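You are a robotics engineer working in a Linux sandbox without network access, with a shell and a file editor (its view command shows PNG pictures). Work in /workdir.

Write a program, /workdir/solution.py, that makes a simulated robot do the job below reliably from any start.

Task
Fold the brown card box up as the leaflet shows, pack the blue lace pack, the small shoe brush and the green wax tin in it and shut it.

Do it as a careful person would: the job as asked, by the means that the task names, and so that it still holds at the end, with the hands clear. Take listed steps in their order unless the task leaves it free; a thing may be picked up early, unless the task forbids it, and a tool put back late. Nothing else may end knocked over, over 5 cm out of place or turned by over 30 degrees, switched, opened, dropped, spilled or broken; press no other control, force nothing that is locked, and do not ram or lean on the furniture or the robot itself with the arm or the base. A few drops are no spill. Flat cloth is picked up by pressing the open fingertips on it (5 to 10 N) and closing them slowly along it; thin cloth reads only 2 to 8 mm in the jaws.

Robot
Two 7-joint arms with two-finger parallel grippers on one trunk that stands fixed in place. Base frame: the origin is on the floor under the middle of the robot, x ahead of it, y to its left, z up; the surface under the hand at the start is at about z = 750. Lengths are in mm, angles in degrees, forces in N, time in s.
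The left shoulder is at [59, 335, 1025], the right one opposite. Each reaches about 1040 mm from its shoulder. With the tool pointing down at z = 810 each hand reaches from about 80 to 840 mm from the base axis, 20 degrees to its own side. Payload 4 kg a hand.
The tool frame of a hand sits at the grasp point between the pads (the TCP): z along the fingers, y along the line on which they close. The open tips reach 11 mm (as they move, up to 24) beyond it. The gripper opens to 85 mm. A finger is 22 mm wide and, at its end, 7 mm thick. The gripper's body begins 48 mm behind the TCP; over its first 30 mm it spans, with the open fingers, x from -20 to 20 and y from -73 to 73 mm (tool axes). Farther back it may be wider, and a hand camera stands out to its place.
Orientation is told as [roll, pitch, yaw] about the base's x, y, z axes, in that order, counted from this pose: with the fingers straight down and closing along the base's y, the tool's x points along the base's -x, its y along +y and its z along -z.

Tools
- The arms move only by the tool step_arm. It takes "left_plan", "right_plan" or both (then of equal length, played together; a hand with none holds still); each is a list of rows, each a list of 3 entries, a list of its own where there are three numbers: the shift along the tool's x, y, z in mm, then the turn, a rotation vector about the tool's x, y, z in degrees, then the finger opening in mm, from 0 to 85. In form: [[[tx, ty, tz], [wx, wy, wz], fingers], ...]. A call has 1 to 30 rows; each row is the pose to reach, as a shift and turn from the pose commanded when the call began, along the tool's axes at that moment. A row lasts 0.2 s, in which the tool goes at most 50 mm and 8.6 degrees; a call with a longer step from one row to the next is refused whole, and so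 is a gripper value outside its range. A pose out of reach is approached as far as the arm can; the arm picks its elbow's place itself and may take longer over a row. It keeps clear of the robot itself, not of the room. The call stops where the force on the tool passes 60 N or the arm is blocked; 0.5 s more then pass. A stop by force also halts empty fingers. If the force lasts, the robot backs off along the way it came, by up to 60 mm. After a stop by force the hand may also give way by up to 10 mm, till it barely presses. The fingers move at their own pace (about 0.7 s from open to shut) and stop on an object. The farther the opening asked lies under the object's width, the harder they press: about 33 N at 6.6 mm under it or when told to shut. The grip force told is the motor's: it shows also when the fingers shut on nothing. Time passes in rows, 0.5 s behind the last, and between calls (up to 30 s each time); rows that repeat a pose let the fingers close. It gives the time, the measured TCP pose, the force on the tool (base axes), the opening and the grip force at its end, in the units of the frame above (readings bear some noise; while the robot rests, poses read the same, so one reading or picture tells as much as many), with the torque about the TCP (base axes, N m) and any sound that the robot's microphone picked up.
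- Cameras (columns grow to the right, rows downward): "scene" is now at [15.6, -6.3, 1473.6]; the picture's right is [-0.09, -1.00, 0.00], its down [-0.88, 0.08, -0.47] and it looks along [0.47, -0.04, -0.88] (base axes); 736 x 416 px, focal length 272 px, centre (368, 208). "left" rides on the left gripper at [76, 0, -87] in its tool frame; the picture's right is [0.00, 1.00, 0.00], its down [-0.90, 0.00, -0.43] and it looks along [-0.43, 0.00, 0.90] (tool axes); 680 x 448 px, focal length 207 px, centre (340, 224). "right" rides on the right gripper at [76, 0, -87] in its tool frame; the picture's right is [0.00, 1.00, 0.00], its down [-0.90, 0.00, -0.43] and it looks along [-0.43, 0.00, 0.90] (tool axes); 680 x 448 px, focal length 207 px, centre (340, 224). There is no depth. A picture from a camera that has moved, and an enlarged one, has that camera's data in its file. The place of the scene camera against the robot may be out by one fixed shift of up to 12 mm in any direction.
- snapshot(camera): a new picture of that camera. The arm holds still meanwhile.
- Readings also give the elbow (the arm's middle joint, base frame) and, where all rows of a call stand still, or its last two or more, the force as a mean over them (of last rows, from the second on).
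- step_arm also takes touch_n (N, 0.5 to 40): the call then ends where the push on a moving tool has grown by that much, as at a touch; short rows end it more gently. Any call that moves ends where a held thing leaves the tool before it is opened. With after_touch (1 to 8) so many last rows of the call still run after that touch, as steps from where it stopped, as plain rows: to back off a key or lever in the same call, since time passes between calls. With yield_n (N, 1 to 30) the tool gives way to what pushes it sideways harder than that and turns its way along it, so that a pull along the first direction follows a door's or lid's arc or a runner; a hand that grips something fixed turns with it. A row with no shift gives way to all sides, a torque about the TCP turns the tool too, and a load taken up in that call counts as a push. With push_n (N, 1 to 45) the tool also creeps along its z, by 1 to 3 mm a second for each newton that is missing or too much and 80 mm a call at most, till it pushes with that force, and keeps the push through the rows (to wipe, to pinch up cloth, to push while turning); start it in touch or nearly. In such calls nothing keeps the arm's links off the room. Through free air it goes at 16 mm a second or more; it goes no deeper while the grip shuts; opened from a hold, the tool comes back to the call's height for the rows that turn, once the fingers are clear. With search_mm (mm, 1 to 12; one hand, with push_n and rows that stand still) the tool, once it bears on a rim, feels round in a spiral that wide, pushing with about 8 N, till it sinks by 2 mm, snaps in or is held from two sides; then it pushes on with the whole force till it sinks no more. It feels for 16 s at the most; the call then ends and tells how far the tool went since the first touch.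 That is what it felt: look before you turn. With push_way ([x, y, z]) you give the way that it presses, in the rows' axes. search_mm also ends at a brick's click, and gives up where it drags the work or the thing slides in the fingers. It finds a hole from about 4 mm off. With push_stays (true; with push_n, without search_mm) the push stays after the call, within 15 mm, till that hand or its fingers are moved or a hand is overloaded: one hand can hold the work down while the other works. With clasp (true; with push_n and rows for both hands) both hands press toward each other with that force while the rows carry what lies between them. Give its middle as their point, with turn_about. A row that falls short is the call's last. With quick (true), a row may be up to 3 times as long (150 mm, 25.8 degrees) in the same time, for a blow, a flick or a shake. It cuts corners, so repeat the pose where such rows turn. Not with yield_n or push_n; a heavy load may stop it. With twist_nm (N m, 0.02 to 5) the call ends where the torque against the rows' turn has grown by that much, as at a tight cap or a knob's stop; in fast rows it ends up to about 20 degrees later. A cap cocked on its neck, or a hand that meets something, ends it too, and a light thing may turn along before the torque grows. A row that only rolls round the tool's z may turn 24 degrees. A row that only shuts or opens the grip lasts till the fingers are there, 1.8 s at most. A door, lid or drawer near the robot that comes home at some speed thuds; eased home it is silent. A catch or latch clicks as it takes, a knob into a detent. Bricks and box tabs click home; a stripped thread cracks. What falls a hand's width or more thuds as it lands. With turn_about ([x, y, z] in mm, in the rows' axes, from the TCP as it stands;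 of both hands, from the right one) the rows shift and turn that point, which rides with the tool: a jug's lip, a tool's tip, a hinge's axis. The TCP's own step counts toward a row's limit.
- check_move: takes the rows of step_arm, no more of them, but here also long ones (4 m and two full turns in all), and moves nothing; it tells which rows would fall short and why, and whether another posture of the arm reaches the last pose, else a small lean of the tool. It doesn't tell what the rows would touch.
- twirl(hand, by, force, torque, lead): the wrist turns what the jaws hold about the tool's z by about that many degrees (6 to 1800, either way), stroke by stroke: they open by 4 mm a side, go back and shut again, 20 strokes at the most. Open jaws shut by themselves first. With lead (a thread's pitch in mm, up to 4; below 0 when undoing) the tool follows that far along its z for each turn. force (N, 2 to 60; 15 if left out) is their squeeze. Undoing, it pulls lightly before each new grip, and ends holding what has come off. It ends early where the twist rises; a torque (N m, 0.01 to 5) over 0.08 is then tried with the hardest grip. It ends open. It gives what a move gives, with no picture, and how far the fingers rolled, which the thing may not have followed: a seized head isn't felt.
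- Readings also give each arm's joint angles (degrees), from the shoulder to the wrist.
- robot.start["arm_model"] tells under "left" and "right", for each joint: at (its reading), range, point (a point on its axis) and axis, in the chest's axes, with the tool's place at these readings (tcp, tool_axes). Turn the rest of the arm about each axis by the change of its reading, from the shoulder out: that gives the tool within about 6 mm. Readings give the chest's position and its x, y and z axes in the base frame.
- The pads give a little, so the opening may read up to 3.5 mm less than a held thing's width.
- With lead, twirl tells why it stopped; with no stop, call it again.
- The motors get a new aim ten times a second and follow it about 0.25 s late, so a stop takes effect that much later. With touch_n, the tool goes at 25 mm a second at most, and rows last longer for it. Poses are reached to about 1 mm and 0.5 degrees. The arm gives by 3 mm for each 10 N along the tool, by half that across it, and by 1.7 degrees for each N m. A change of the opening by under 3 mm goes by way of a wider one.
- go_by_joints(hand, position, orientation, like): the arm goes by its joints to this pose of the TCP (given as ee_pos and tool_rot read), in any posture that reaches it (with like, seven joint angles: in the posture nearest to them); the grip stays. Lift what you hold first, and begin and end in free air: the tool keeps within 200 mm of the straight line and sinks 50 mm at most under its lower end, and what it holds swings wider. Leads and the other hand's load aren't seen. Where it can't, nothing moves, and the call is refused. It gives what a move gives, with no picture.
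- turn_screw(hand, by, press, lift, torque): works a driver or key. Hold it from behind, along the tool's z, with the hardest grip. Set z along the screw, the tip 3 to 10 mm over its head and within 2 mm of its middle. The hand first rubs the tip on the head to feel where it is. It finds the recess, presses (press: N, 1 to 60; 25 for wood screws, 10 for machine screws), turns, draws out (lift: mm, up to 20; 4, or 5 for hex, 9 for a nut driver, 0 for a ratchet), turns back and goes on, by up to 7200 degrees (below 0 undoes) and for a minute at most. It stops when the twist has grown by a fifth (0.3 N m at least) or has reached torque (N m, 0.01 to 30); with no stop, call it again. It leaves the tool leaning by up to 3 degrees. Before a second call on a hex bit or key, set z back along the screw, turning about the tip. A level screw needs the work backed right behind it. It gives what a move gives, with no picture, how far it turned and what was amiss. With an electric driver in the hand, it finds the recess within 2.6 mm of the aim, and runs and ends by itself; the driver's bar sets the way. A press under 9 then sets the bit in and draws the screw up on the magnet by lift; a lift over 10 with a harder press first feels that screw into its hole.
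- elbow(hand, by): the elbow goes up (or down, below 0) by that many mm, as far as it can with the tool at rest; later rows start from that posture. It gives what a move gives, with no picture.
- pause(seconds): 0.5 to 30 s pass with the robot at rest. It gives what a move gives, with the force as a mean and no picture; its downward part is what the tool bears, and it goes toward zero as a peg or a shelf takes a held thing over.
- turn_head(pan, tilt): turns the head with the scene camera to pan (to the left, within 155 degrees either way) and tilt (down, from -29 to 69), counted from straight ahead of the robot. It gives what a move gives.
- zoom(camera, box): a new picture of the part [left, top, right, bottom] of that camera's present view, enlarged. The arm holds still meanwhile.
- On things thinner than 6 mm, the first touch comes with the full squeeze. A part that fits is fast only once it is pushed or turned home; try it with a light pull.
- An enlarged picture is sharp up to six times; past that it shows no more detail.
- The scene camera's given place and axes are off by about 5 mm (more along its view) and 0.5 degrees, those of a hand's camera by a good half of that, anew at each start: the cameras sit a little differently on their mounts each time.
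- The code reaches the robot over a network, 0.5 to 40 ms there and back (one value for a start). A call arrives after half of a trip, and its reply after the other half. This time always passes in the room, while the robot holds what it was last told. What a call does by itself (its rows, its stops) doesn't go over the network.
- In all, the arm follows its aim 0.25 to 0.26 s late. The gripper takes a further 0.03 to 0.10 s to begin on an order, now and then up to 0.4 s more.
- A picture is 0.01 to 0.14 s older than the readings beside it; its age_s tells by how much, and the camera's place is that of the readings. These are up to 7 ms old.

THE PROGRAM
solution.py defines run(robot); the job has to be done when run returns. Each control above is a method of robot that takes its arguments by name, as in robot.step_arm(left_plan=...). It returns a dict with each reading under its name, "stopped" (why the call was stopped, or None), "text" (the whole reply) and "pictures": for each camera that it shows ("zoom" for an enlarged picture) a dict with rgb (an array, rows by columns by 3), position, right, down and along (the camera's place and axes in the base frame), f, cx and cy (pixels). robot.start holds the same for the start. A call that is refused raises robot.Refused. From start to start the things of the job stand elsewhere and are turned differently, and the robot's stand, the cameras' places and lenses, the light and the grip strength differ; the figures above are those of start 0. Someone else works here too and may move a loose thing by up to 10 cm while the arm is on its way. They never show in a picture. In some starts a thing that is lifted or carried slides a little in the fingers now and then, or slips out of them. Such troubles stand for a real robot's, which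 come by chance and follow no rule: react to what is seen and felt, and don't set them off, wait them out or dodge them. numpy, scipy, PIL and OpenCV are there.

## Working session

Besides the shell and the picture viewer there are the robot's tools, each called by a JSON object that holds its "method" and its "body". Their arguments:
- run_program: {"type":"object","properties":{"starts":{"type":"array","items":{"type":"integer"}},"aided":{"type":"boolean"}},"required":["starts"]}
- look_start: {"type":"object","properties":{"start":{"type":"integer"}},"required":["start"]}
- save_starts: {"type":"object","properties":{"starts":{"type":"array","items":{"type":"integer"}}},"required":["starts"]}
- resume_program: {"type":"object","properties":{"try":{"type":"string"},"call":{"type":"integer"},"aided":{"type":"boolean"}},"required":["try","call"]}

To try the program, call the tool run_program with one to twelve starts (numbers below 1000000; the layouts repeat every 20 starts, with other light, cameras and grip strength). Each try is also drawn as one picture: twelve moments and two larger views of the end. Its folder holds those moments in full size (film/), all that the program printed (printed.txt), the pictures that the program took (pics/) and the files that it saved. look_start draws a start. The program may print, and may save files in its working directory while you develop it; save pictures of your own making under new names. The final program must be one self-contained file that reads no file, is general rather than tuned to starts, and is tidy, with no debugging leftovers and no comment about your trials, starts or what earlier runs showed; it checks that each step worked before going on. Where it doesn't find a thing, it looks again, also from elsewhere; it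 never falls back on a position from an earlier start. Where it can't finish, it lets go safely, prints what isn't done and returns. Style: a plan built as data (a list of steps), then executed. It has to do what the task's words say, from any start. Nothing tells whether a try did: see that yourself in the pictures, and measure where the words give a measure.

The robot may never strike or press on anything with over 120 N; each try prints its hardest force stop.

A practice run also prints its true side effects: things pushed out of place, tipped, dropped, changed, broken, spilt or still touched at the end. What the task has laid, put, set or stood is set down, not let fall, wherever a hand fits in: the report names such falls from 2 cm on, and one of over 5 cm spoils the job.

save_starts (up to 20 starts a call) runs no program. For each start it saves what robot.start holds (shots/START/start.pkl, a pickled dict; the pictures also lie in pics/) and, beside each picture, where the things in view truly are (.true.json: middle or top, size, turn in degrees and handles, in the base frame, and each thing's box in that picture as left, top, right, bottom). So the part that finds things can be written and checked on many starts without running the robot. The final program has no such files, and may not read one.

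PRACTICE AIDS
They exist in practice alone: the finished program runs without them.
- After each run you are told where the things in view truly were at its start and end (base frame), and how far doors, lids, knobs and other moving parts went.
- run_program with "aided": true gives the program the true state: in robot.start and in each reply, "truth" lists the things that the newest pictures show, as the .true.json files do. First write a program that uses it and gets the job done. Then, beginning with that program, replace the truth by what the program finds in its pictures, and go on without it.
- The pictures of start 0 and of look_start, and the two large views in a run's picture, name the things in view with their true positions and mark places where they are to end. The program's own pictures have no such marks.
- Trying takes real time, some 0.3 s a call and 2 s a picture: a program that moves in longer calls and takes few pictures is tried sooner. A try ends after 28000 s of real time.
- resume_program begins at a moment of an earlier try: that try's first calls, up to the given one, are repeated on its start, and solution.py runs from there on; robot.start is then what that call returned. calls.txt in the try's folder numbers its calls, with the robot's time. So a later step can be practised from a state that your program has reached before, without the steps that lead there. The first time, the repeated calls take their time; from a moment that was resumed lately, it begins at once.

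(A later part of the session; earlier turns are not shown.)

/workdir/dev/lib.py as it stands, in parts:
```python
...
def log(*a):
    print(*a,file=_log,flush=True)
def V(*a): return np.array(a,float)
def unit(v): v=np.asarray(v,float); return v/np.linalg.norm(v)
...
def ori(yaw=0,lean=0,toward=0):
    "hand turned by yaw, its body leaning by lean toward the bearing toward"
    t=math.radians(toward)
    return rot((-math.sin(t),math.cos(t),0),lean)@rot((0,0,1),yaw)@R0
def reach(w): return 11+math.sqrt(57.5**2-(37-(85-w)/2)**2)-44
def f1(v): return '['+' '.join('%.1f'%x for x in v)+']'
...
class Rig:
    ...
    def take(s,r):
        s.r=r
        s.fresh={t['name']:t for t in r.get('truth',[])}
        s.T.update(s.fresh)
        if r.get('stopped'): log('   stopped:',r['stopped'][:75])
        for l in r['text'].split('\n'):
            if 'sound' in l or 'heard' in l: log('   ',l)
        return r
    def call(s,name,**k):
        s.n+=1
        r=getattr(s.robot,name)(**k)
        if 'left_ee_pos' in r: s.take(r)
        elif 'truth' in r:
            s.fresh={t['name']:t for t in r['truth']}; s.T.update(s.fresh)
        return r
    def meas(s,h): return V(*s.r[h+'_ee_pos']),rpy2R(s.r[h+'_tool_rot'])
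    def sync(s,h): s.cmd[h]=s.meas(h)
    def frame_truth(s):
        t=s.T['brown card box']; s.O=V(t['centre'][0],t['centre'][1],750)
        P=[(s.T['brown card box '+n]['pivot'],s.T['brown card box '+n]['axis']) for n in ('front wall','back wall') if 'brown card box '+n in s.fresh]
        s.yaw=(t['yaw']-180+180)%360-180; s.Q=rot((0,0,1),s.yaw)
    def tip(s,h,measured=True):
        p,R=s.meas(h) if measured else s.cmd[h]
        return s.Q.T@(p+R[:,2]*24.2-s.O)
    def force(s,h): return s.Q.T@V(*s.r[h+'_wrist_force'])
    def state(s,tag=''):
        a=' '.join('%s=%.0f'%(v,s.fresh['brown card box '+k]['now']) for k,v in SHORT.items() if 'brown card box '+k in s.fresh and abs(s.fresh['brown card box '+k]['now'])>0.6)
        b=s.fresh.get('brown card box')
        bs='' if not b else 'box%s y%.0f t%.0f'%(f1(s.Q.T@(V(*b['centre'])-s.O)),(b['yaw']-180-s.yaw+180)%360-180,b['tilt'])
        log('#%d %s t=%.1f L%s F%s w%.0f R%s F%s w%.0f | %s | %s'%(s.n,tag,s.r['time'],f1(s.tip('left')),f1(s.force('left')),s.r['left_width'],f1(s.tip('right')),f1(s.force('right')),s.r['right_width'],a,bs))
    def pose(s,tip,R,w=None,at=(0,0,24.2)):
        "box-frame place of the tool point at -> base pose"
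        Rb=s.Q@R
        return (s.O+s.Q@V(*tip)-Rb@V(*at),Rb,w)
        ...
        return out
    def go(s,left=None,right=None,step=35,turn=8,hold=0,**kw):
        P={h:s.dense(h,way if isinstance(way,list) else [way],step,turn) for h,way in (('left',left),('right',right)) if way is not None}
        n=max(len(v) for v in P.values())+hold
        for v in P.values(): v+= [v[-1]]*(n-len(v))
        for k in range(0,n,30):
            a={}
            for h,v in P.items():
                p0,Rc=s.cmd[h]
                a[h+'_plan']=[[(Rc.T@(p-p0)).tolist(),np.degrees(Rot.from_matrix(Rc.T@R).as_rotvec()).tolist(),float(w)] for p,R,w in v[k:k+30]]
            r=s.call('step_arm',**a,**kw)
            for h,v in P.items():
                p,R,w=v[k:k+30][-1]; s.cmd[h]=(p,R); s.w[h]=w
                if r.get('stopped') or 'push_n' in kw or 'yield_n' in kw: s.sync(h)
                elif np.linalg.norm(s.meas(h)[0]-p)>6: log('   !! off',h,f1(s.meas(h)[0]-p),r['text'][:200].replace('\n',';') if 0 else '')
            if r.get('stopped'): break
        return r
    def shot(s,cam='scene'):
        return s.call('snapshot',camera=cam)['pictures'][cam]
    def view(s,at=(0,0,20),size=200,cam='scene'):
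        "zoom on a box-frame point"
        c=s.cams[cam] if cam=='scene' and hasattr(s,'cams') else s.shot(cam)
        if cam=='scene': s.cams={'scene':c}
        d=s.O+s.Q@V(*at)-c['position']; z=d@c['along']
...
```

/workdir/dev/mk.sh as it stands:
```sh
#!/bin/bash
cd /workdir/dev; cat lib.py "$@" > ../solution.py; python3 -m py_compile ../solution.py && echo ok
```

{"method": "run_program", "body": {"starts": [0], "aided": true}}

```text
start 0: the program ran to its end; ended at 41 s after 25 calls; force stops 0; side effects: kit box is still touched; picture: runs/004_start0/film.png
truly, at the start (base frame, mm): brown card box middle [478.0, -141.0, 751.0], turned 169.0 degrees; blue lace pack middle [572.0, 273.0, 759.0], turned 110.0 degrees; brown card box inside top [478.0, -143.0, 753.0], turned 169.0 degrees; small shoe brush middle [479.0, 139.0, 760.0], turned -42.0 degrees; green wax tin middle [315.0, 201.0, 760.0], turned 30.0 degrees; brown card box back wall middle [460.0, -240.0, 751.0], turned to -0.0 degrees (shut 90.0, open 0.0); brown card box left side middle [587.0, -162.0, 751.0], turned to 0.0 degrees (shut 90.0, open 0.0); brown card box left back ear middle [568.0, -260.0, 751.0], turned to 0.0 degrees (shut 90.0, open 0.0); brown card box front wall middle [497.0, -42.0, 751.0], turned to -0.0 degrees (shut 90.0, open 0.0); brown card box right side middle [370.0, -120.0, 751.0], turned to 0.0 degrees (shut 90.0, open 0.0); brown card box left front ear middle [606.0, -61.0, 751.0], turned to -0.0 degrees (shut 90.0, open 0.0); brown card box lid middle [442.0, -334.0, 751.0], turned to 0.0 degrees (shut 90.0, open 0.0); brown card box right back ear middle [351.0, -219.0, 751.0], turned to 0.0 degrees (shut 90.0, open 0.0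); brown card box left lid wing middle [540.0, -355.0, 751.0], turned to 0.0 degrees (shut 90.0, open 0.0); brown card box wall top middle [502.0, -15.0, 751.0], turned to -0.0 degrees (shut 90.0, open 0.0); brown card box inner wall middle [507.0, 11.0, 751.0], turned to 0.0 degrees (shut 90.0, open 0.0)
truly, at the end (base frame, mm): brown card box middle [480.0, -143.0, 751.0], turned 169.0 degrees; blue lace pack middle [572.0, 273.0, 759.0], turned 110.0 degrees; brown card box inside top [480.0, -144.0, 753.0], turned 169.0 degrees; small shoe brush middle [479.0, 139.0, 760.0], turned -42.0 degrees; green wax tin middle [315.0, 201.0, 760.0], turned 30.0 degrees; brown card box front wall middle [499.0, -44.0, 751.0], turned to 0.0 degrees (shut 90.0, open 0.0); brown card box wall top middle [504.0, -17.0, 752.0], turned to -0.0 degrees (shut 90.0, open 0.0); brown card box inner wall middle [509.0, 10.0, 752.0], turned to -0.0 degrees (shut 90.0, open 0.0); brown card box right side middle [371.0, -122.0, 752.0], turned to 0.6 degrees (shut 90.0, open 0.0); brown card box left front ear middle [607.0, -62.0, 752.0], turned to 0.0 degrees (shut 90.0, open 0.0); brown card box right back ear middle [353.0, -221.0, 752.0], turned to -0.0 degrees (shut 90.0, open 0.0); brown card box right front ear middle [390.0, -22.0, 752.0], turned to 0.0 degrees (shut 90.0, open 0.0); brown card box left side middle [589.0, -163.0, 751.0], turned to 0.0 degrees (shut 90.0, open 0.0); brown card box back wall middle [462.0, -242.0, 751.0], turned to 0.0 degrees (shut 90.0, open 0.0); brown card box right lid wing middle [345.0, -320.0, 751.0], turned to 0.0 degrees (shut 90.0, open 0.0); brown card box left back ear middle [570.0, -261.0, 752.0], turned to 0.0 degrees (shut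 90.0, open 0.0)
truly, parts that move: brown card box back wall turns from 90 (shut) to 0 (open) degrees: -0 at the start, -0 to -0 on the way, 0 at the end; brown card box left side turns from 90 (shut) to 0 (open) degrees: 0 at the start, 0 to 0 on the way, 0 at the end; brown card box left back ear turns from 90 (shut) to 0 (open) degrees: 0 at the start, 0 to 0 on the way, 0 at the end; brown card box front wall turns from 90 (shut) to 0 (open) degrees: -0 at the start, -0 to -0 on the way, 0 at the end; brown card box right side turns from 90 (shut) to 0 (open) degrees: 0 at the start, 0 to 4.5 on the way, 0.6 at the end; brown card box left front ear turns from 90 (shut) to 0 (open) degrees: -0 at the start, -0 to -0 on the way, 0 at the end; brown card box lid turns from 90 (shut) to 0 (open) degrees: 0 at the start, 0 to 0 on the way, 0 at the end; brown card box right back ear turns from 90 (shut) to 0 (open) degrees: 0 at the start, 0 to 0 on the way, -0 at the end
```

```bash
cd /workdir/runs; d=$(ls -d * | tail -1); cat $d/log.txt
```

```text
#0 start t=0.0 L[-85.1 402.2 227.6] F[-0.4 0.4 -0.3] w85 R[39.9 -40.9 238.7] F[-0.1 0.8 0.6] w85 |  | box[0.0 0.0 1.0] y0 t0
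   stopped: stopped in row 6 (left hand): the force on the tool changed by as much as w
#3 Ltouch t=7.1 L[1.6 50.6 8.0] F[0.3 0.3 -0.2] w0 R[-160.2 -39.3 15.1] F[-0.8 -0.3 -0.3] w0 |  | box[0.0 0.0 1.0] y0 t0
#4 Lpush t=8.4 L[1.3 50.7 7.6] F[-5.6 5.6 24.8] w0 R[-160.5 -39.3 15.3] F[-0.6 -0.5 -0.4] w0 |  | box[0.0 0.0 1.0] y0 t0
   stopped: stopped in row 12 (right hand): the force on the tool changed by as much as
#5 Rtouch t=11.4 L[1.5 50.5 7.6] F[-5.6 4.8 25.1] w0 R[-149.6 -39.5 -0.1] F[0.1 -0.2 0.3] w0 |  | box[1.0 0.2 1.0] y0 t0
#6 R in t=12.5 L[1.6 50.5 7.6] F[-6.3 5.2 25.3] w0 R[-140.7 -40.3 0.4] F[0.6 0.6 0.5] w0 |  | box[1.0 0.2 1.0] y0 t0
#7 R in t=13.6 L[1.6 50.5 7.6] F[-6.4 5.2 24.8] w0 R[-139.9 -40.0 0.5] F[0.7 0.2 -0.2] w0 |  | box[1.0 0.2 1.0] y0 t0
#8 R in t=14.7 L[1.7 50.4 7.6] F[-6.1 4.1 25.2] w0 R[-139.4 -39.8 0.2] F[-1.3 -0.5 -0.4] w0 |  | box[1.0 0.2 1.0] y0 t0
#9 R in t=15.9 L[1.9 50.4 7.6] F[-5.5 4.9 24.8] w0 R[-138.9 -40.1 0.4] F[-2.2 -1.0 0.0] w0 |  | box[1.2 -0.8 1.0] y0 t0
#10 R in t=17.0 L[2.3 49.8 7.4] F[-5.0 4.8 23.7] w0 R[-138.4 -40.5 0.4] F[-3.5 -1.2 -1.6] w0 |  | box[1.2 -0.8 1.0] y0 t0
#11 arc3 t=18.1 L[2.6 49.8 7.4] F[-5.0 3.6 24.7] w0 R[-138.3 -40.6 2.0] F[-2.5 -0.5 -0.7] w0 | SN=3 | box[1.2 -0.8 1.0] y0 t0
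#12 arc6 t=19.2 L[2.7 49.7 7.4] F[-4.3 3.6 24.2] w0 R[-137.7 -40.7 3.8] F[-1.8 -0.3 -1.5] w0 | SN=4 | box[2.2 -0.6 1.0] y0 t0
#13 arc10 t=20.3 L[2.7 49.7 7.4] F[-4.9 3.4 24.7] w0 R[-135.8 -39.3 7.5] F[0.1 0.0 -1.0] w0 |  | box[2.2 -0.6 1.0] y0 t0
#14 arc15 t=21.5 L[2.7 49.7 7.4] F[-5.5 3.8 24.5] w0 R[-135.3 -39.5 10.1] F[-0.2 -1.0 0.5] w0 |  | box[2.2 -0.6 1.0] y0 t0
#15 arc20 t=22.6 L[2.8 49.6 7.4] F[-3.4 3.8 22.6] w0 R[-134.0 -39.4 13.4] F[0.1 -0.4 0.0] w0 |  | box[2.2 -0.6 1.0] y0 t0
#16 arc30 t=23.7 L[2.8 49.6 7.4] F[-3.8 4.0 24.5] w0 R[-131.2 -39.0 20.6] F[-0.3 -0.6 0.4] w0 |  | box[2.2 -0.6 1.0] y0 t0
#17 arc40 t=24.8 L[2.8 49.6 7.4] F[-4.4 3.8 23.6] w0 R[-126.7 -39.4 25.9] F[-0.3 0.4 -0.6] w0 |  | box[2.2 -0.6 1.0] y0 t0
#18 arc50 t=25.9 L[2.9 49.5 7.4] F[-4.2 3.6 23.8] w0 R[-121.7 -39.6 30.5] F[0.3 -0.1 -0.9] w0 |  | box[2.2 -0.6 1.0] y0 t0
#19 arc60 t=27.1 L[3.0 49.6 7.4] F[-5.6 2.9 23.2] w0 R[-115.5 -39.0 34.9] F[0.1 -0.5 0.9] w0 |  | box[2.2 -0.6 1.0] y0 t0
#20 arc70 t=28.2 L[3.0 49.6 7.4] F[-4.5 3.7 24.0] w0 R[-108.3 -39.3 37.7] F[0.0 0.4 -0.3] w0 |  | box[2.2 -0.6 1.0] y0 t0
#21 arc80 t=29.3 L[3.0 49.4 7.4] F[-3.3 3.8 24.3] w0 R[-100.4 -39.7 39.4] F[-0.6 -0.1 -0.5] w0 |  | box[2.2 -0.6 1.0] y0 t0
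#24 away t=30.8 L[2.9 49.6 7.5] F[-5.6 3.4 25.5] w0 R[-170.1 -40.3 59.3] F[0.3 -0.5 -0.6] w0 |  | box[2.2 -0.6 1.0] y0 t0
#25 10s t=41.4 L[3.2 49.4 7.5] F[-4.5 3.4 24.7] w0 R[-170.1 -40.3 59.2] F[-0.4 0.2 0.1] w0 |  | box[2.3 -1.6 1.0] y0 t0
```

```bash
cd /workdir/dev; cat > e1.py <<'E'
def run(robot):
    g=Rig(robot); g.frame_truth(); g.state('start')
    RL=ori(90,30,60); RR=ori(0)
    g.go(right=g.pose((-170,0,150),RR,0),left=g.pose((20,100,150),RL,0))
    g.go(right=g.pose((-155,0,12),RR,0),left=g.pose((20,0,15),RL,0))
    r=g.go(left=g.pose((20,0,-5),RL),touch_n=5,step=3); g.state('Ltouch')
    r=g.go(left=g.cmd['left']+(0,),hold=3,push_n=35,push_stays=True,push_way=(g.cmd['left'][1].T@V(0,0,-1)).tolist()); g.state('Lpush')
    g.go(right=g.pose((-152,0,-5),RR),touch_n=3,step=2); g.state('Rtouch')
    z0=g.tip('right')[2]
    g.go(right=g.pose((-147,0,z0+.7),RR),hold=2); g.state('R in')
    g.go(right=g.pose((-135,0,z0+.7),RR),touch_n=5,step=1); g.state('R edge')
    p=g.tip('right')
    way=(g.cmd['right'][1].T@g.Q@V(1,0,0)).tolist()
    g.go(right=g.pose(p,RR),hold=2,push_n=10,push_way=way); g.state('push')
    for i in range(4):
        p=g.tip('right')
        g.go(right=g.pose(p+V(0,0,3),RR),step=1,push_n=10,push_way=way); g.state('up')
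    g.view((-50,0,20),300)
    for a in range(-138,-70,6):
        g.go(right=g.pose((a,0,12 if a<-115 else 25 if a<-105 else 33),RR),hold=3); g.state('in')
        if a in (-126,-108,-96,-84,-72):
            g.go(right=g.pose((max(a-35,-150),0,8),RR),hold=3); g.state('   back')
    g.view((-50,0,20),300)
    g.go(right=g.pose((-170,0,60),RR),hold=2); g.state('away')
    g.call('pause',seconds=10); g.state('10s')
    g.call('pause',seconds=30); g.state('40s')
E
./mk.sh e1.py
```

```text
ok
```

{"method": "run_program", "body": {"starts": [0], "aided": true}}

```text
start 0: the program ran to its end; ended at 86 s after 35 calls; force stops 0; side effects: kit box is still touched; picture: runs/005_start0/film.png
truly, at the start (base frame, mm): brown card box middle [478.0, -141.0, 751.0], turned 169.0 degrees; blue lace pack middle [572.0, 273.0, 759.0], turned 110.0 degrees; brown card box inside top [478.0, -143.0, 753.0], turned 169.0 degrees; small shoe brush middle [479.0, 139.0, 760.0], turned -42.0 degrees; green wax tin middle [315.0, 201.0, 760.0], turned 30.0 degrees; brown card box back wall middle [460.0, -240.0, 751.0], turned to -0.0 degrees (shut 90.0, open 0.0); brown card box left side middle [587.0, -162.0, 751.0], turned to 0.0 degrees (shut 90.0, open 0.0); brown card box left back ear middle [568.0, -260.0, 751.0], turned to 0.0 degrees (shut 90.0, open 0.0); brown card box front wall middle [497.0, -42.0, 751.0], turned to -0.0 degrees (shut 90.0, open 0.0); brown card box right side middle [370.0, -120.0, 751.0], turned to 0.0 degrees (shut 90.0, open 0.0); brown card box left front ear middle [606.0, -61.0, 751.0], turned to -0.0 degrees (shut 90.0, open 0.0); brown card box lid middle [442.0, -334.0, 751.0], turned to 0.0 degrees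 (shut 90.0, open 0.0); brown card box right back ear middle [351.0, -219.0, 751.0], turned to 0.0 degrees (shut 90.0, open 0.0); brown card box left lid wing middle [540.0, -355.0, 751.0], turned to 0.0 degrees (shut 90.0, open 0.0); brown card box wall top middle [502.0, -15.0, 751.0], turned to -0.0 degrees (shut 90.0, open 0.0); brown card box inner wall middle [507.0, 11.0, 751.0], turned to 0.0 degrees (shut 90.0, open 0.0)
truly, at the end (base frame, mm): brown card box middle [484.0, -145.0, 751.0], turned 169.0 degrees; blue lace pack middle [572.0, 273.0, 759.0], turned 110.0 degrees; brown card box inside top [484.0, -147.0, 753.0], turned 169.0 degrees; small shoe brush middle [479.0, 139.0, 760.0], turned -42.0 degrees; green wax tin middle [315.0, 201.0, 760.0], turned 30.0 degrees; brown card box left side middle [593.0, -166.0, 752.0], turned to 0.1 degrees (shut 90.0, open 0.0); brown card box front wall middle [503.0, -46.0, 752.0], turned to 0.0 degrees (shut 90.0, open 0.0); brown card box right side middle [376.0, -125.0, 752.0], turned to 0.1 degrees (shut 90.0, open 0.0); brown card box back wall middle [465.0, -244.0, 751.0], turned to 0.1 degrees (shut 90.0, open 0.0); brown card box wall top middle [508.0, -19.0, 752.0], turned to -0.0 degrees (shut 90.0, open 0.0); brown card box left front ear middle [612.0, -65.0, 752.0], turned to 0.0 degrees (shut 90.0, open 0.0); brown card box left back ear middle [574.0, -264.0, 752.0], turned to 0.1 degrees (shut 90.0, open 0.0); brown card box right front ear middle [395.0, -24.0, 752.0], turned to 0.0 degrees (shut 90.0, open 0.0); brown card box inner wall middle [513.0, 7.0, 752.0], turned to -0.0 degrees (shut 90.0, open 0.0); brown card box right back ear middle [357.0, -223.0, 752.0], turned to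 0.1 degrees (shut 90.0, open 0.0); brown card box lid middle [448.0, -338.0, 752.0], turned to -0.1 degrees (shut 90.0, open 0.0)
truly, parts that move: brown card box back wall turns from 90 (shut) to 0 (open) degrees: -0 at the start, -0 to 0.1 on the way, 0.1 at the end; brown card box left side turns from 90 (shut) to 0 (open) degrees: 0 at the start, 0 to 0.1 on the way, 0.1 at the end; brown card box left back ear turns from 90 (shut) to 0 (open) degrees: 0 at the start, 0 to 0.1 on the way, 0.1 at the end; brown card box front wall turns from 90 (shut) to 0 (open) degrees: -0 at the start, -0 to -0 on the way, 0 at the end; brown card box right side turns from 90 (shut) to 0 (open) degrees: 0 at the start, 0 to 12.1 on the way, 0.1 at the end; brown card box left front ear turns from 90 (shut) to 0 (open) degrees: -0 at the start, -0 to -0 on the way, 0 at the end; brown card box lid turns from 90 (shut) to 0 (open) degrees: 0 at the start, -0.1 to 0 on the way, -0.1 at the end; brown card box right back ear turns from 90 (shut) to 0 (open) degrees: 0 at the start, 0 to 0.1 on the way, 0.1 at the end
```

```bash
cd /workdir/runs; d=$(ls -d * | tail -1); cat $d/log.txt
```

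```text
#0 start t=0.0 L[-85.1 402.2 227.6] F[-0.4 0.4 -0.3] w85 R[39.9 -40.9 238.7] F[-0.1 0.8 0.6] w85 |  | box[0.0 0.0 1.0] y0 t0
   stopped: stopped in row 5 (left hand): the force on the tool changed by as much as w
#3 Ltouch t=6.1 L[20.7 0.4 8.3] F[0.1 -0.1 0.6] w0 R[-154.7 0.6 12.3] F[-0.8 -0.3 -0.3] w0 |  | box[0.0 0.0 1.0] y0 t0
#4 Lpush t=7.4 L[21.7 -0.1 7.0] F[-7.6 7.1 31.8] w0 R[-155.2 0.7 12.5] F[-0.6 -0.5 -0.4] w0 |  | box[1.2 -0.8 1.0] y0 t0
   stopped: stopped in row 9 (right hand): the force on the tool changed by as much as 
#5 Rtouch t=9.6 L[21.8 -0.2 7.0] F[-8.2 6.7 33.4] w0 R[-152.7 1.5 0.2] F[0.1 -0.2 0.3] w0 |  | box[1.2 -0.8 1.0] y0 t0
#6 R in t=10.8 L[21.9 -0.2 7.0] F[-8.9 7.2 33.8] w0 R[-146.9 -1.5 0.8] F[0.6 0.6 0.5] w0 |  | box[1.2 -0.8 1.0] y0 t0
   stopped: stopped in row 7 (right hand): the force on the tool changed by as much as 
#7 R edge t=12.7 L[22.4 -0.6 7.1] F[-7.5 5.9 32.7] w0 R[-143.3 -1.1 0.4] F[-1.5 0.1 -0.1] w0 |  | box[2.2 -0.6 1.0] y0 t0
#8 push t=13.8 L[24.8 -1.2 7.0] F[-5.7 4.8 33.4] w0 R[-141.1 -1.6 0.5] F[-6.9 -0.9 1.6] w0 |  | box[4.5 -2.2 1.0] y0 t0
#9 up t=15.1 L[26.2 -1.9 7.0] F[-3.2 3.0 32.8] w0 R[-139.8 -1.9 2.4] F[-8.4 -0.7 -0.4] w0 | SN=2 | box[5.5 -2.0 1.0] y0 t0
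#10 up t=16.5 L[26.5 -2.0 7.0] F[-2.1 3.0 32.7] w0 R[-139.0 -1.9 4.8] F[-9.1 -0.7 -1.0] w0 | SN=6 | box[5.5 -2.0 1.0] y0 t0
#11 up t=17.8 L[26.6 -2.0 7.0] F[-3.3 4.3 34.7] w0 R[-138.5 -2.0 7.8] F[-8.8 -1.0 -2.0] w0 | SN=9 | box[6.7 -2.8 1.0] y0 t0
#12 up t=19.1 L[27.0 -2.1 6.9] F[-1.9 4.9 33.8] w0 R[-137.4 -2.0 10.3] F[-10.4 -1.0 -1.3] w0 | SN=12 | box[6.7 -2.8 1.0] y0 t0
#15 in t=20.6 L[27.2 -2.2 6.9] F[-2.3 3.4 34.8] w0 R[-132.5 0.9 14.1] F[-0.5 0.1 0.3] w0 |  | box[6.7 -2.8 1.0] y0 t0
#16 in t=21.9 L[27.2 -2.2 6.9] F[-1.6 3.0 34.8] w0 R[-126.2 0.5 14.3] F[-0.9 -0.7 0.2] w0 |  | box[6.7 -2.8 1.0] y0 t0
#17 in t=23.2 L[27.2 -2.2 6.9] F[-2.2 3.5 33.4] w0 R[-120.6 1.4 14.7] F[-0.2 0.3 0.1] w0 |  | box[6.7 -2.8 1.0] y0 t0
#18    back t=24.6 L[27.2 -2.2 6.9] F[-2.3 3.3 34.0] w0 R[-144.1 0.4 9.8] F[0.2 0.6 -0.8] w0 |  | box[6.7 -2.8 1.0] y0 t0
#19 in t=25.9 L[27.2 -2.2 6.9] F[-1.5 3.1 34.2] w0 R[-114.4 0.6 14.5] F[-0.7 0.7 0.1] w0 |  | box[6.7 -2.8 1.0] y0 t0
#20 in t=27.2 L[27.2 -2.2 6.9] F[-1.8 4.1 33.8] w0 R[-108.3 1.3 27.1] F[-1.1 -0.3 0.1] w0 |  | box[6.7 -2.8 1.0] y0 t0
#21 in t=28.5 L[27.2 -2.2 6.9] F[-1.7 3.9 33.8] w0 R[-102.6 1.0 27.3] F[0.6 -0.1 -0.3] w0 |  | box[6.7 -2.8 1.0] y0 t0
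   !! off right [6.0 -0.1 2.4] 
#22    back t=30.1 L[27.2 -2.3 6.9] F[-1.5 3.2 35.3] w0 R[-136.8 1.1 10.4] F[-0.1 0.7 0.1] w0 |  | box[6.7 -2.8 1.0] y0 t0
#23 in t=31.6 L[27.2 -2.3 6.9] F[-2.6 2.5 33.9] w0 R[-96.8 0.8 36.2] F[-0.6 -0.1 -0.5] w0 |  | box[6.7 -2.8 1.0] y0 t0
   !! off right [5.4 0.3 2.7] 
#24 in t=32.9 L[27.2 -2.3 6.9] F[-2.2 3.2 33.9] w0 R[-90.4 1.3 35.7] F[-0.7 -0.2 0.2] w0 |  | box[6.7 -2.8 1.0] y0 t0
   !! off right [5.7 -0.2 2.4] 
#25    back t=34.4 L[27.2 -2.3 6.9] F[-2.3 3.9 33.9] w0 R[-125.1 0.9 10.4] F[-0.4 0.2 0.1] w0 |  | box[6.7 -2.8 1.0] y0 t0
#26 in t=35.9 L[27.2 -2.3 6.9] F[-1.6 3.6 33.1] w0 R[-86.2 1.4 36.0] F[-1.1 0.8 -0.3] w0 |  | box[6.7 -2.8 1.0] y0 t0
#27 in t=37.2 L[27.3 -2.3 6.9] F[-2.7 3.1 34.2] w0 R[-79.2 0.9 35.9] F[-0.3 -0.3 -0.5] w0 |  | box[6.7 -2.8 1.0] y0 t0
#28    back t=38.8 L[27.3 -2.3 6.9] F[-1.4 3.0 34.7] w0 R[-113.8 1.2 11.0] F[0.7 0.7 -0.5] w0 |  | box[6.7 -2.8 1.0] y0 t0
#29 in t=40.3 L[27.3 -2.4 6.9] F[-2.1 3.7 33.6] w0 R[-73.2 0.5 35.8] F[0.7 0.2 0.3] w0 |  | box[6.7 -2.8 1.0] y0 t0
#30 in t=41.6 L[27.3 -2.4 6.9] F[-2.6 3.4 34.3] w0 R[-67.0 0.7 35.8] F[-0.4 -0.4 0.6] w0 |  | box[6.7 -2.8 1.0] y0 t0
#31    back t=43.1 L[27.3 -2.4 6.9] F[-1.4 4.0 34.1] w0 R[-102.3 1.1 11.1] F[-0.2 0.9 -1.0] w0 |  | box[6.7 -2.8 1.0] y0 t0
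#33 away t=44.7 L[27.3 -2.4 6.9] F[-2.6 3.8 33.6] w0 R[-166.1 2.1 61.8] F[-0.1 0.3 0.7] w0 |  | box[6.7 -2.8 1.0] y0 t0
#34 10s t=55.2 L[27.3 -2.5 6.9] F[-2.4 3.8 33.6] w0 R[-165.8 2.0 61.7] F[-0.4 -0.3 0.6] w0 |  | box[6.7 -2.8 1.0] y0 t0
#35 40s t=85.7 L[27.6 -2.7 7.0] F[-1.7 2.4 33.5] w0 R[-165.8 2.0 61.7] F[-0.1 0.3 -0.4] w0 |  | box[6.7 -2.8 1.0] y0 t0
```

```bash
cd /workdir/dev; python3 - <<'E'
s=open('lib.py').read()
old=s[s.index("            for h,v in P.items():\n                p,R,w=v[k:k+30][-1]"):s.index("            if r.get('stopped'): break")]
new='''            for h,v in P.items():
                seg=v[k:k+30]; p,R,w=seg[-1]; m=s.meas(h)[0]; Rc=s.cmd[h][1]
                if r.get('stopped'):
                    pts=[s.cmd[h]]+[q[:2] for q in seg]; best=None
                    for (a0,Ra),(a1,Rb) in zip(pts,pts[1:]):
                        d=a1-a0; t=np.clip((m-a0)@d/max(d@d,1e-9),0,1); e=np.linalg.norm(a0+t*d-m)
                        if best is None or e<best[0]: best=(e,a0+t*d,Ra@Rot.from_rotvec(t*Rot.from_matrix(Ra.T@Rb).as_rotvec()).as_matrix())
                    p,R=best[1:] if best[0]<3 else s.meas(h)
                if 'push_n' in kw:
                    u=Rc@V(*kw.get('push_way',(0,0,1))); p=p+u*((m-p)@u+kw['push_n']*(0.15+0.15*(u@Rc[:,2])**2))
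                s.cmd[h]=(p,R); s.w[h]=w
                if 'yield_n' in kw: s.sync(h)
                e=m-s.cmd[h][0]
                if np.linalg.norm(e)>1.5 and np.linalg.norm(s.r[h+'_wrist_force'])<1.8 and not r.get('stopped') and free:
                    log('   resync',h,f1(e)); s.cmd[h]=(m,R)
'''
s=s.replace(old,new).replace("hold=0,**kw):","hold=0,free=False,**kw):")
s=s.replace("    def shot(s,","""    def way(s,h,d): return (s.cmd[h][1].T@s.Q@unit(d)).tolist()
    def boxnow(s):
        return s.Q.T@(V(*s.T['brown card box']['centre'])-s.O)
    def shot(s,""")
open('lib.py','w').write(s)
E
cat > e1.py <<'E'
def run(robot):
    g=Rig(robot); g.frame_truth(); g.state('start')
    RL=ori(90,30,60); RR=ori(0)
    g.go(right=g.pose((-170,0,150),RR,0),left=g.pose((50,100,150),RL,0))
    g.go(right=g.pose((-155,0,12),RR,0),left=g.pose((50,0,15),RL,0))
    r=g.go(left=g.pose((50,0,-5),RL),touch_n=5,step=3); g.state('Ltouch')
    r=g.go(left=g.cmd['left']+(0,),hold=3,push_n=35,push_stays=True,push_way=g.way('left',(0,0,-1))); g.state('Lpush')
    g.go(right=g.pose((-150,0,-5),RR),touch_n=3,step=2); g.state('Rtouch')
    z0=g.tip('right')[2]
    g.go(right=g.pose((-147,0,z0+.3),RR),hold=2); g.state('R in')
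    g.go(right=g.pose((-135,0,z0+.3),RR),touch_n=5,step=1); g.state('R edge')
    def arc(th): t=math.radians(th); return V(-48*math.cos(t),0,48*math.sin(t))
    for t0,t1 in ((0,8),(8,20),(20,35),(35,50),(50,60)):
        p=g.tip('right',False)
        g.go(right=[g.pose(p+arc(t)-arc(t0),RR) for t in np.linspace(t0,t1,7)[1:]],push_n=6,push_way=g.way('right',-arc((t0+t1)/2))); g.state('arc%d'%t1)
    g.view((-50,0,20),300)
    g.go(right=g.pose(g.tip('right')+V(-10,0,10),RR))
    g.go(right=g.pose((-165,0,40),RR),hold=2,free=True); g.state('released')
    g.go(right=g.pose((-165,0,4),RR),hold=2,free=True); g.state('released')
    da=g.boxnow()[0]
    RR=ori(0,30,180)
    g.go(right=g.pose((-160,0,8),RR),hold=2)
    at=(-11,0,24.2)
    for th in (45,60,75,90,105,120,135,150,165):
        way=[]
        for t in np.radians(np.arange(10,th+1,5)):
            way.append(g.pose((da-86.5-38*math.cos(t)-1.5*math.sin(t),0,max(12,1.5+38*math.sin(t)-1.5*math.cos(t))),RR,at=at))
        g.go(right=way,hold=2); g.state('in %d'%th)
        g.go(right=way[::-1][::3]+[way[0]],hold=2); g.state('   back')
    g.view((-50,0,20),300)
    g.call('pause',seconds=10); g.state('10s')
E
./mk.sh e1.py
```

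```text
ok
```

{"method": "run_program", "body": {"starts": [0], "aided": true}}

```text
start 0: the program ran to its end; ended at 107 s after 40 calls; force stops 0; side effects: kit box is still touched; picture: runs/006_start0/film.png
truly, at the start (base frame, mm): brown card box middle [478.0, -141.0, 751.0], turned 169.0 degrees; blue lace pack middle [572.0, 273.0, 759.0], turned 110.0 degrees; brown card box inside top [478.0, -143.0, 753.0], turned 169.0 degrees; small shoe brush middle [479.0, 139.0, 760.0], turned -42.0 degrees; green wax tin middle [315.0, 201.0, 760.0], turned 30.0 degrees; brown card box back wall middle [460.0, -240.0, 751.0], turned to -0.0 degrees (shut 90.0, open 0.0); brown card box left side middle [587.0, -162.0, 751.0], turned to 0.0 degrees (shut 90.0, open 0.0); brown card box left back ear middle [568.0, -260.0, 751.0], turned to 0.0 degrees (shut 90.0, open 0.0); brown card box front wall middle [497.0, -42.0, 751.0], turned to -0.0 degrees (shut 90.0, open 0.0); brown card box right side middle [370.0, -120.0, 751.0], turned to 0.0 degrees (shut 90.0, open 0.0); brown card box left front ear middle [606.0, -61.0, 751.0], turned to -0.0 degrees (shut 90.0, open 0.0); brown card box lid middle [442.0, -334.0, 751.0], turned to 0.0 degrees (shut 90.0, open 0.0); brown card box right back ear middle [351.0, -219.0, 751.0], turned to 0.0 degrees (shut 90.0, open 0.0); brown card box left lid wing middle [540.0, -355.0, 751.0], turned to 0.0 degrees (shut 90.0, open 0.0); brown card box wall top middle [502.0, -15.0, 751.0], turned to -0.0 degrees (shut 90.0, open 0.0); brown card box inner wall middle [507.0, 11.0, 751.0], turned to 0.0 degrees (shut 90.0, open 0.0)
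truly, at the end (base frame, mm): brown card box middle [483.0, -145.0, 751.0], turned 169.0 degrees; blue lace pack middle [572.0, 273.0, 759.0], turned 110.0 degrees; brown card box inside top [483.0, -147.0, 753.0], turned 169.0 degrees; small shoe brush middle [479.0, 139.0, 760.0], turned -42.0 degrees; green wax tin middle [315.0, 201.0, 760.0], turned 30.0 degrees; brown card box right side middle [374.0, -124.0, 752.0], turned to 0.0 degrees (shut 90.0, open 0.0); brown card box left side middle [592.0, -166.0, 752.0], turned to 0.1 degrees (shut 90.0, open 0.0); brown card box right front ear middle [394.0, -23.0, 752.0], turned to -0.0 degrees (shut 90.0, open 0.0); brown card box left front ear middle [611.0, -66.0, 752.0], turned to 0.0 degrees (shut 90.0, open 0.0); brown card box front wall middle [502.0, -46.0, 752.0], turned to 0.1 degrees (shut 90.0, open 0.0); brown card box right back ear middle [355.0, -222.0, 752.0], turned to 0.1 degrees (shut 90.0, open 0.0); brown card box left back ear middle [572.0, -264.0, 752.0], turned to 0.1 degrees (shut 90.0, open 0.0); brown card box back wall middle [464.0, -244.0, 751.0], turned to 0.1 degrees (shut 90.0, open 0.0); brown card box wall top middle [507.0, -19.0, 752.0], turned to -0.0 degrees (shut 90.0, open 0.0); brown card box inner wall middle [513.0, 7.0, 752.0], turned to -0.0 degrees (shut 90.0, open 0.0); brown card box right lid wing middle [346.0, -321.0, 752.0], turned to -0.0 degrees (shut 90.0, open 0.0)
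truly, parts that move: brown card box back wall turns from 90 (shut) to 0 (open) degrees: -0 at the start, -0 to 0.1 on the way, 0.1 at the end; brown card box left side turns from 90 (shut) to 0 (open) degrees: 0 at the start, 0 to 0.1 on the way, 0.1 at the end; brown card box left back ear turns from 90 (shut) to 0 (open) degrees: 0 at the start, 0 to 0.1 on the way, 0.1 at the end; brown card box front wall turns from 90 (shut) to 0 (open) degrees: -0 at the start, -0 to 0.1 on the way, 0.1 at the end; brown card box right side turns from 90 (shut) to 0 (open) degrees: 0 at the start, 0 to 5.8 on the way, 0 at the end; brown card box left front ear turns from 90 (shut) to 0 (open) degrees: -0 at the start, -0 to -0 on the way, 0 at the end; brown card box lid turns from 90 (shut) to 0 (open) degrees: 0 at the start, 0 to 0 on the way, 0 at the end; brown card box right back ear turns from 90 (shut) to 0 (open) degrees: 0 at the start, 0 to 0.1 on the way, 0.1 at the end
```

```bash
cd /workdir/runs; d=$(ls -d * | tail -1); cat $d/log.txt
```

```text
#0 start t=0.0 L[-85.1 402.2 227.6] F[-0.4 0.4 -0.3] w85 R[39.9 -40.9 238.7] F[-0.1 0.8 0.6] w85 |  | box[0.0 0.0 1.0] y0 t0
   stopped: stopped in row 6 (left hand): the force on the tool changed by as much as w
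#3 Ltouch t=6.1 L[51.3 0.4 8.1] F[-1.1 0.1 2.3] w0 R[-155.5 0.6 12.3] F[-0.8 -0.3 -0.3] w0 |  | box[1.0 0.2 1.0] y0 t0
#4 Lpush t=7.4 L[51.6 0.1 7.0] F[-7.9 7.8 30.9] w0 R[-156.0 0.7 12.5] F[-0.6 -0.5 -0.4] w0 |  | box[1.2 -0.8 1.0] y0 t0
   stopped: stopped in row 9 (right hand): the force on the tool changed by as much as 
#5 Rtouch t=9.7 L[52.0 -0.2 7.0] F[-9.0 8.3 34.7] w0 R[-152.7 1.1 -0.2] F[-0.7 -0.4 0.3] w0 |  | box[1.2 -0.8 1.0] y0 t0
#6 R in t=10.8 L[52.0 -0.3 7.0] F[-9.5 7.0 33.5] w0 R[-147.4 0.4 -0.4] F[0.7 -0.7 0.5] w0 |  | box[1.2 -0.8 1.0] y0 t0
   stopped: stopped in row 7 (right hand): the force on the tool changed by as much as 
#7 R edge t=12.7 L[52.6 -0.7 7.1] F[-7.9 6.2 33.6] w0 R[-143.4 0.6 0.0] F[-1.7 -0.3 -0.3] w0 |  | box[2.2 -0.6 1.0] y0 t0
#8 arc8 t=14.5 L[54.1 -1.2 6.9] F[-5.4 4.7 32.9] w0 R[-141.6 0.2 4.4] F[-4.9 -0.6 -1.5] w0 | SN=6 | box[3.3 -1.4 1.0] y0 t0
#9 arc20 t=16.2 L[55.3 -1.7 7.1] F[-4.8 4.9 34.9] w0 R[-134.9 0.4 15.3] F[0.0 -1.7 0.0] w0 |  | box[4.5 -2.2 1.0] y0 t0
#10 arc35 t=17.9 L[55.3 -1.8 7.1] F[-5.9 5.7 34.4] w0 R[-116.9 1.2 19.9] F[0.0 -1.1 0.7] w0 |  | box[4.5 -2.2 1.0] y0 t0
#11 arc50 t=19.6 L[55.3 -1.8 7.1] F[-4.5 4.5 34.4] w0 R[-99.8 0.8 21.0] F[0.0 0.3 -0.2] w0 |  | box[4.5 -2.2 1.0] y0 t0
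#12 arc60 t=21.3 L[55.4 -1.8 7.1] F[-6.2 6.1 34.6] w0 R[-85.3 0.8 15.7] F[1.2 -0.2 -0.2] w0 |  | box[4.5 -2.2 1.0] y0 t0
   resync right [-1.3 -0.1 0.9]
#16 released t=24.4 L[55.5 -1.9 7.1] F[-4.9 5.4 34.8] w0 R[-166.2 -0.4 40.9] F[-0.9 0.4 0.4] w0 |  | box[4.5 -2.2 1.0] y0 t0
#17 released t=25.7 L[55.5 -2.0 7.1] F[-5.6 5.1 34.5] w0 R[-165.7 0.5 2.9] F[-0.0 -0.8 -0.6] w0 |  | box[4.5 -2.2 1.0] y0 t0
#19 in 45 t=30.8 L[55.6 -2.0 7.1] F[-4.2 4.3 34.6] w0 R[-119.9 1.3 21.0] F[-0.7 0.5 0.4] w0 |  | box[4.5 -2.2 1.0] y0 t0
#20    back t=32.5 L[55.6 -2.0 7.1] F[-3.9 3.4 33.4] w0 R[-129.2 0.8 5.7] F[0.2 -0.3 0.3] w0 |  | box[4.5 -2.2 1.0] y0 t0
#21 in 60 t=35.6 L[55.7 -2.1 7.1] F[-5.4 5.6 33.3] w0 R[-112.0 0.9 27.6] F[-0.6 -0.3 -0.3] w0 |  | box[4.5 -2.2 1.0] y0 t0
#22    back t=37.5 L[55.6 -2.1 7.1] F[-4.4 4.9 33.1] w0 R[-129.1 1.4 6.3] F[0.0 0.4 -0.3] w0 |  | box[4.5 -2.2 1.0] y0 t0
#23 in 75 t=41.3 L[55.8 -2.2 7.1] F[-2.8 4.1 33.9] w0 R[-103.0 0.6 32.2] F[-0.0 -0.3 -0.3] w0 |  | box[4.5 -2.2 1.0] y0 t0
#24    back t=43.4 L[55.8 -2.2 7.1] F[-4.2 4.4 33.2] w0 R[-129.4 1.2 6.0] F[-0.4 -0.2 -0.1] w0 |  | box[4.5 -2.2 1.0] y0 t0
#25 in 90 t=47.7 L[55.8 -2.3 7.1] F[-4.0 3.9 33.2] w0 R[-92.3 1.0 33.7] F[-0.4 0.2 0.1] w0 |  | box[4.5 -2.2 1.0] y0 t0
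#26    back t=50.0 L[55.9 -2.2 7.1] F[-3.1 3.6 32.4] w0 R[-129.8 0.5 6.1] F[-1.1 0.8 -0.3] w0 |  | box[4.5 -2.2 1.0] y0 t0
#27 in 105 t=54.9 L[55.9 -2.3 7.1] F[-4.3 3.1 33.5] w0 R[-83.0 0.4 32.3] F[-0.3 -0.3 -0.5] w0 |  | box[5.7 -3.0 1.0] y0 t0
#28    back t=57.5 L[55.9 -2.4 7.1] F[-3.1 3.4 32.8] w0 R[-128.5 1.0 5.8] F[-0.1 -0.3 0.1] w0 |  | box[5.7 -3.0 1.0] y0 t0
#29 in 120 t=63.0 L[56.0 -2.5 7.1] F[-4.0 3.9 33.2] w0 R[-73.5 0.5 29.6] F[0.4 -0.2 -0.5] w0 |  | box[5.7 -3.0 1.0] y0 t0
#30    back t=65.7 L[56.0 -2.5 7.1] F[-3.3 3.5 33.6] w0 R[-128.8 1.2 6.6] F[-0.2 -0.1 -0.2] w0 |  | box[5.7 -3.0 1.0] y0 t0
#31 in 135 t=71.8 L[56.1 -2.6 7.1] F[-2.6 3.0 33.3] w0 R[-65.6 1.1 23.2] F[1.3 -0.2 1.3] w0 |  | box[5.7 -3.0 1.0] y0 t0
#32    back t=74.7 L[56.1 -2.6 7.1] F[-3.1 2.7 32.8] w0 R[-129.0 0.8 6.0] F[-0.6 0.5 0.3] w0 |  | box[5.7 -3.0 1.0] y0 t0
#34 in 150 t=82.0 L[56.2 -2.6 7.1] F[-3.3 2.5 32.9] w0 R[-59.0 0.6 15.8] F[-0.1 0.3 -0.4] w0 |  | box[5.7 -3.0 1.0] y0 t0
#35    back t=85.1 L[56.2 -2.6 7.1] F[-3.2 2.6 32.6] w0 R[-128.5 0.4 5.4] F[0.8 0.2 0.0] w0 |  | box[5.7 -3.0 1.0] y0 t0
#37 in 165 t=93.0 L[56.3 -2.7 7.1] F[-4.6 3.4 34.0] w0 R[-55.6 1.6 8.0] F[-0.4 -0.7 2.0] w0 |  | box[5.7 -3.0 1.0] y0 t0
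#38    back t=96.3 L[56.2 -2.8 6.9] F[-4.2 4.0 34.6] w0 R[-129.0 0.7 5.9] F[1.0 0.1 -0.3] w0 |  | box[5.7 -3.0 1.0] y0 t0
#40 10s t=106.8 L[56.3 -2.9 6.9] F[-2.8 2.8 34.3] w0 R[-129.0 0.8 6.0] F[0.1 0.1 -0.2] w0 |  | box[5.7 -3.0 1.0] y0 t0
```

```bash
cd /workdir/dev; python3 - <<'E'
s=open('lib.py').read()
s=s.replace("""R%s F%s w%.0f | %s | %s'%(s.n,tag,s.r['time'],f1(s.tip('left')),f1(s.force('left')),s.r['left_width'],f1(s.tip('right')),f1(s.force('right')),s.r['right_width'],a,bs))""","""R%s F%s w%.1f/%.0f | %s | %s'%(s.n,tag,s.r['time'],f1(s.tip('left')),f0(s.force('left')),s.r['left_width'],f1(s.tip('right')),f1(s.force('right')),s.r['right_width'],s.r['right_grasp_force'],a,bs))""")
s=s.replace("SHORT=","def f0(v): return '['+' '.join('%.0f'%x for x in v)+']'\nSHORT=")
s=s.replace("r['stopped'][:75]","r['stopped'][11:60]")
open('lib.py','w').write(s)
E
cat > e1.py <<'E'
def run(robot):
    g=Rig(robot); g.frame_truth(); g.state('start')
    w=45
    def P(lean,dz,w_,piv=-85):
        return g.pose((piv,0,3+dz),ori(-90,lean,0),w_,at=(0,w/2+6.5,reach(w)))
    g.go(right=P(-3.5,100,w)); g.go(right=P(-3.5,6,w),hold=1)
    g.go(right=P(-3.5,-10,w),touch_n=5,step=2); g.state('touch')
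    g.go(right=P(-3.5,-9,w),hold=2,step=3); g.state('press')
    g.go(right=P(-3.5,-9,38),hold=4); g.state('pinch')
    g.shot('right')
    for lean in (3,8,15,22,30,38,45):
        g.go(right=P(lean,-9,38-max(0,lean-10)/20),turn=3,hold=2); g.state('lean%d'%lean)
    g.view((-50,0,20),300)
    g.go(right=P(45,-9,60),hold=2); g.state('open')
    g.go(right=P(30,60,60),hold=2); g.state('up')
    if g.T['brown card box right side']['now']<8: return
    RL=ori(90,30,60)
    g.go(right=g.pose((-170,0,100),ori(0,30,180),0),left=g.pose((50,100,150),RL,0)); g.state('away')
    g.go(left=g.pose((30,0,15),RL,0))
    r=g.go(left=g.pose((30,0,-5),RL),touch_n=5,step=3)
    r=g.go(left=g.cmd['left']+(0,),hold=3,push_n=35,push_stays=True,push_way=g.way('left',(0,0,-1))); g.state('Lpush')
    da=g.boxnow()[0]
    RR=ori(-90,40,180)
    g.go(right=g.pose((-160,0,40),RR))
    at=(0,6.5,24.2)
    g.go(right=g.pose((-150,0,9),RR,at=at))
    for th in (60,90,110,130,150):
        way=[]
        for t in np.radians(np.arange(10,th+1,10)):
            way.append(g.pose((da-86.5-38*math.cos(t)-1.5*math.sin(t),0,max(9,1.5+38*math.sin(t)-1.5*math.cos(t))),RR,at=at))
        g.go(right=way,hold=2); g.state('in %d'%th)
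        g.go(right=way[::-1][:6],hold=2); g.state('   back')
    g.view((-50,0,20),300)
    g.call('pause',seconds=10); g.state('10s')
E
./mk.sh e1.py
```

```text
ok
```

{"method": "run_program", "body": {"starts": [0], "aided": true}}

```text
start 0: the program ran to its end; ended at 22 s after 17 calls; force stops 0; side effects: none; picture: runs/007_start0/film.png
truly, at the start (base frame, mm): brown card box middle [478.0, -141.0, 751.0], turned 169.0 degrees; blue lace pack middle [572.0, 273.0, 759.0], turned 110.0 degrees; brown card box inside top [478.0, -143.0, 753.0], turned 169.0 degrees; small shoe brush middle [479.0, 139.0, 760.0], turned -42.0 degrees; green wax tin middle [315.0, 201.0, 760.0], turned 30.0 degrees; brown card box back wall middle [460.0, -240.0, 751.0], turned to -0.0 degrees (shut 90.0, open 0.0); brown card box left side middle [587.0, -162.0, 751.0], turned to 0.0 degrees (shut 90.0, open 0.0); brown card box left back ear middle [568.0, -260.0, 751.0], turned to 0.0 degrees (shut 90.0, open 0.0); brown card box front wall middle [497.0, -42.0, 751.0], turned to -0.0 degrees (shut 90.0, open 0.0); brown card box right side middle [370.0, -120.0, 751.0], turned to 0.0 degrees (shut 90.0, open 0.0); brown card box left front ear middle [606.0, -61.0, 751.0], turned to -0.0 degrees (shut 90.0, open 0.0); brown card box lid middle [442.0, -334.0, 751.0], turned to 0.0 degrees (shut 90.0, open 0.0); brown card box right back ear middle [351.0, -219.0, 751.0], turned to 0.0 degrees (shut 90.0, open 0.0); brown card box left lid wing middle [540.0, -355.0, 751.0], turned to 0.0 degrees (shut 90.0, open 0.0); brown card box wall top middle [502.0, -15.0, 751.0], turned to -0.0 degrees (shut 90.0, open 0.0); brown card box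 inner wall middle [507.0, 11.0, 751.0], turned to 0.0 degrees (shut 90.0, open 0.0)
truly, at the end (base frame, mm): brown card box middle [480.0, -142.0, 752.0], turned 168.0 degrees; blue lace pack middle [572.0, 273.0, 759.0], turned 110.0 degrees; brown card box inside top [479.0, -144.0, 753.0], turned 168.0 degrees; small shoe brush middle [479.0, 139.0, 760.0], turned -42.0 degrees; green wax tin middle [315.0, 201.0, 760.0], turned 30.0 degrees; brown card box right side middle [371.0, -120.0, 752.0], turned to 0.1 degrees (shut 90.0, open 0.0); brown card box right back ear middle [351.0, -218.0, 752.0], turned to 0.2 degrees (shut 90.0, open 0.0); brown card box right front ear middle [392.0, -20.0, 752.0], turned to 0.2 degrees (shut 90.0, open 0.0); brown card box front wall middle [500.0, -44.0, 752.0], turned to 0.1 degrees (shut 90.0, open 0.0); brown card box back wall middle [459.0, -241.0, 752.0], turned to -0.0 degrees (shut 90.0, open 0.0); brown card box wall top middle [506.0, -17.0, 752.0], turned to -0.0 degrees (shut 90.0, open 0.0); brown card box inner wall middle [511.0, 9.0, 752.0], turned to -0.0 degrees (shut 90.0, open 0.0); brown card box right lid wing middle [341.0, -317.0, 752.0], turned to 0.1 degrees (shut 90.0, open 0.0); brown card box left side middle [588.0, -165.0, 752.0], turned to 0.0 degrees (shut 90.0, open 0.0); brown card box lid middle [440.0, -335.0, 751.0], turned to 0.0 degrees (shut 90.0, open 0.0); brown card box left back ear middle [567.0, -263.0, 752.0], turned to 0.0 degrees (shut 90.0, open 0.0)
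truly, parts that move: brown card box back wall turns from 90 (shut) to 0 (open) degrees: -0 at the start, -0 to 0.1 on the way, -0 at the end; brown card box left side turns from 90 (shut) to 0 (open) degrees: 0 at the start, 0 to 0 on the way, 0 at the end; brown card box left back ear turns from 90 (shut) to 0 (open) degrees: 0 at the start, 0 to 0 on the way, 0 at the end; brown card box front wall turns from 90 (shut) to 0 (open) degrees: -0 at the start, -0 to 0.1 on the way, 0.1 at the end; brown card box right side turns from 90 (shut) to 0 (open) degrees: 0 at the start, 0 to 9.2 on the way, 0.1 at the end; brown card box left front ear turns from 90 (shut) to 0 (open) degrees: -0 at the start, -0 to -0 on the way, -0 at the end; brown card box lid turns from 90 (shut) to 0 (open) degrees: 0 at the start, -0.1 to 0 on the way, 0 at the end; brown card box right back ear turns from 90 (shut) to 0 (open) degrees: 0 at the start, 0 to 0.3 on the way, 0.2 at the end
```

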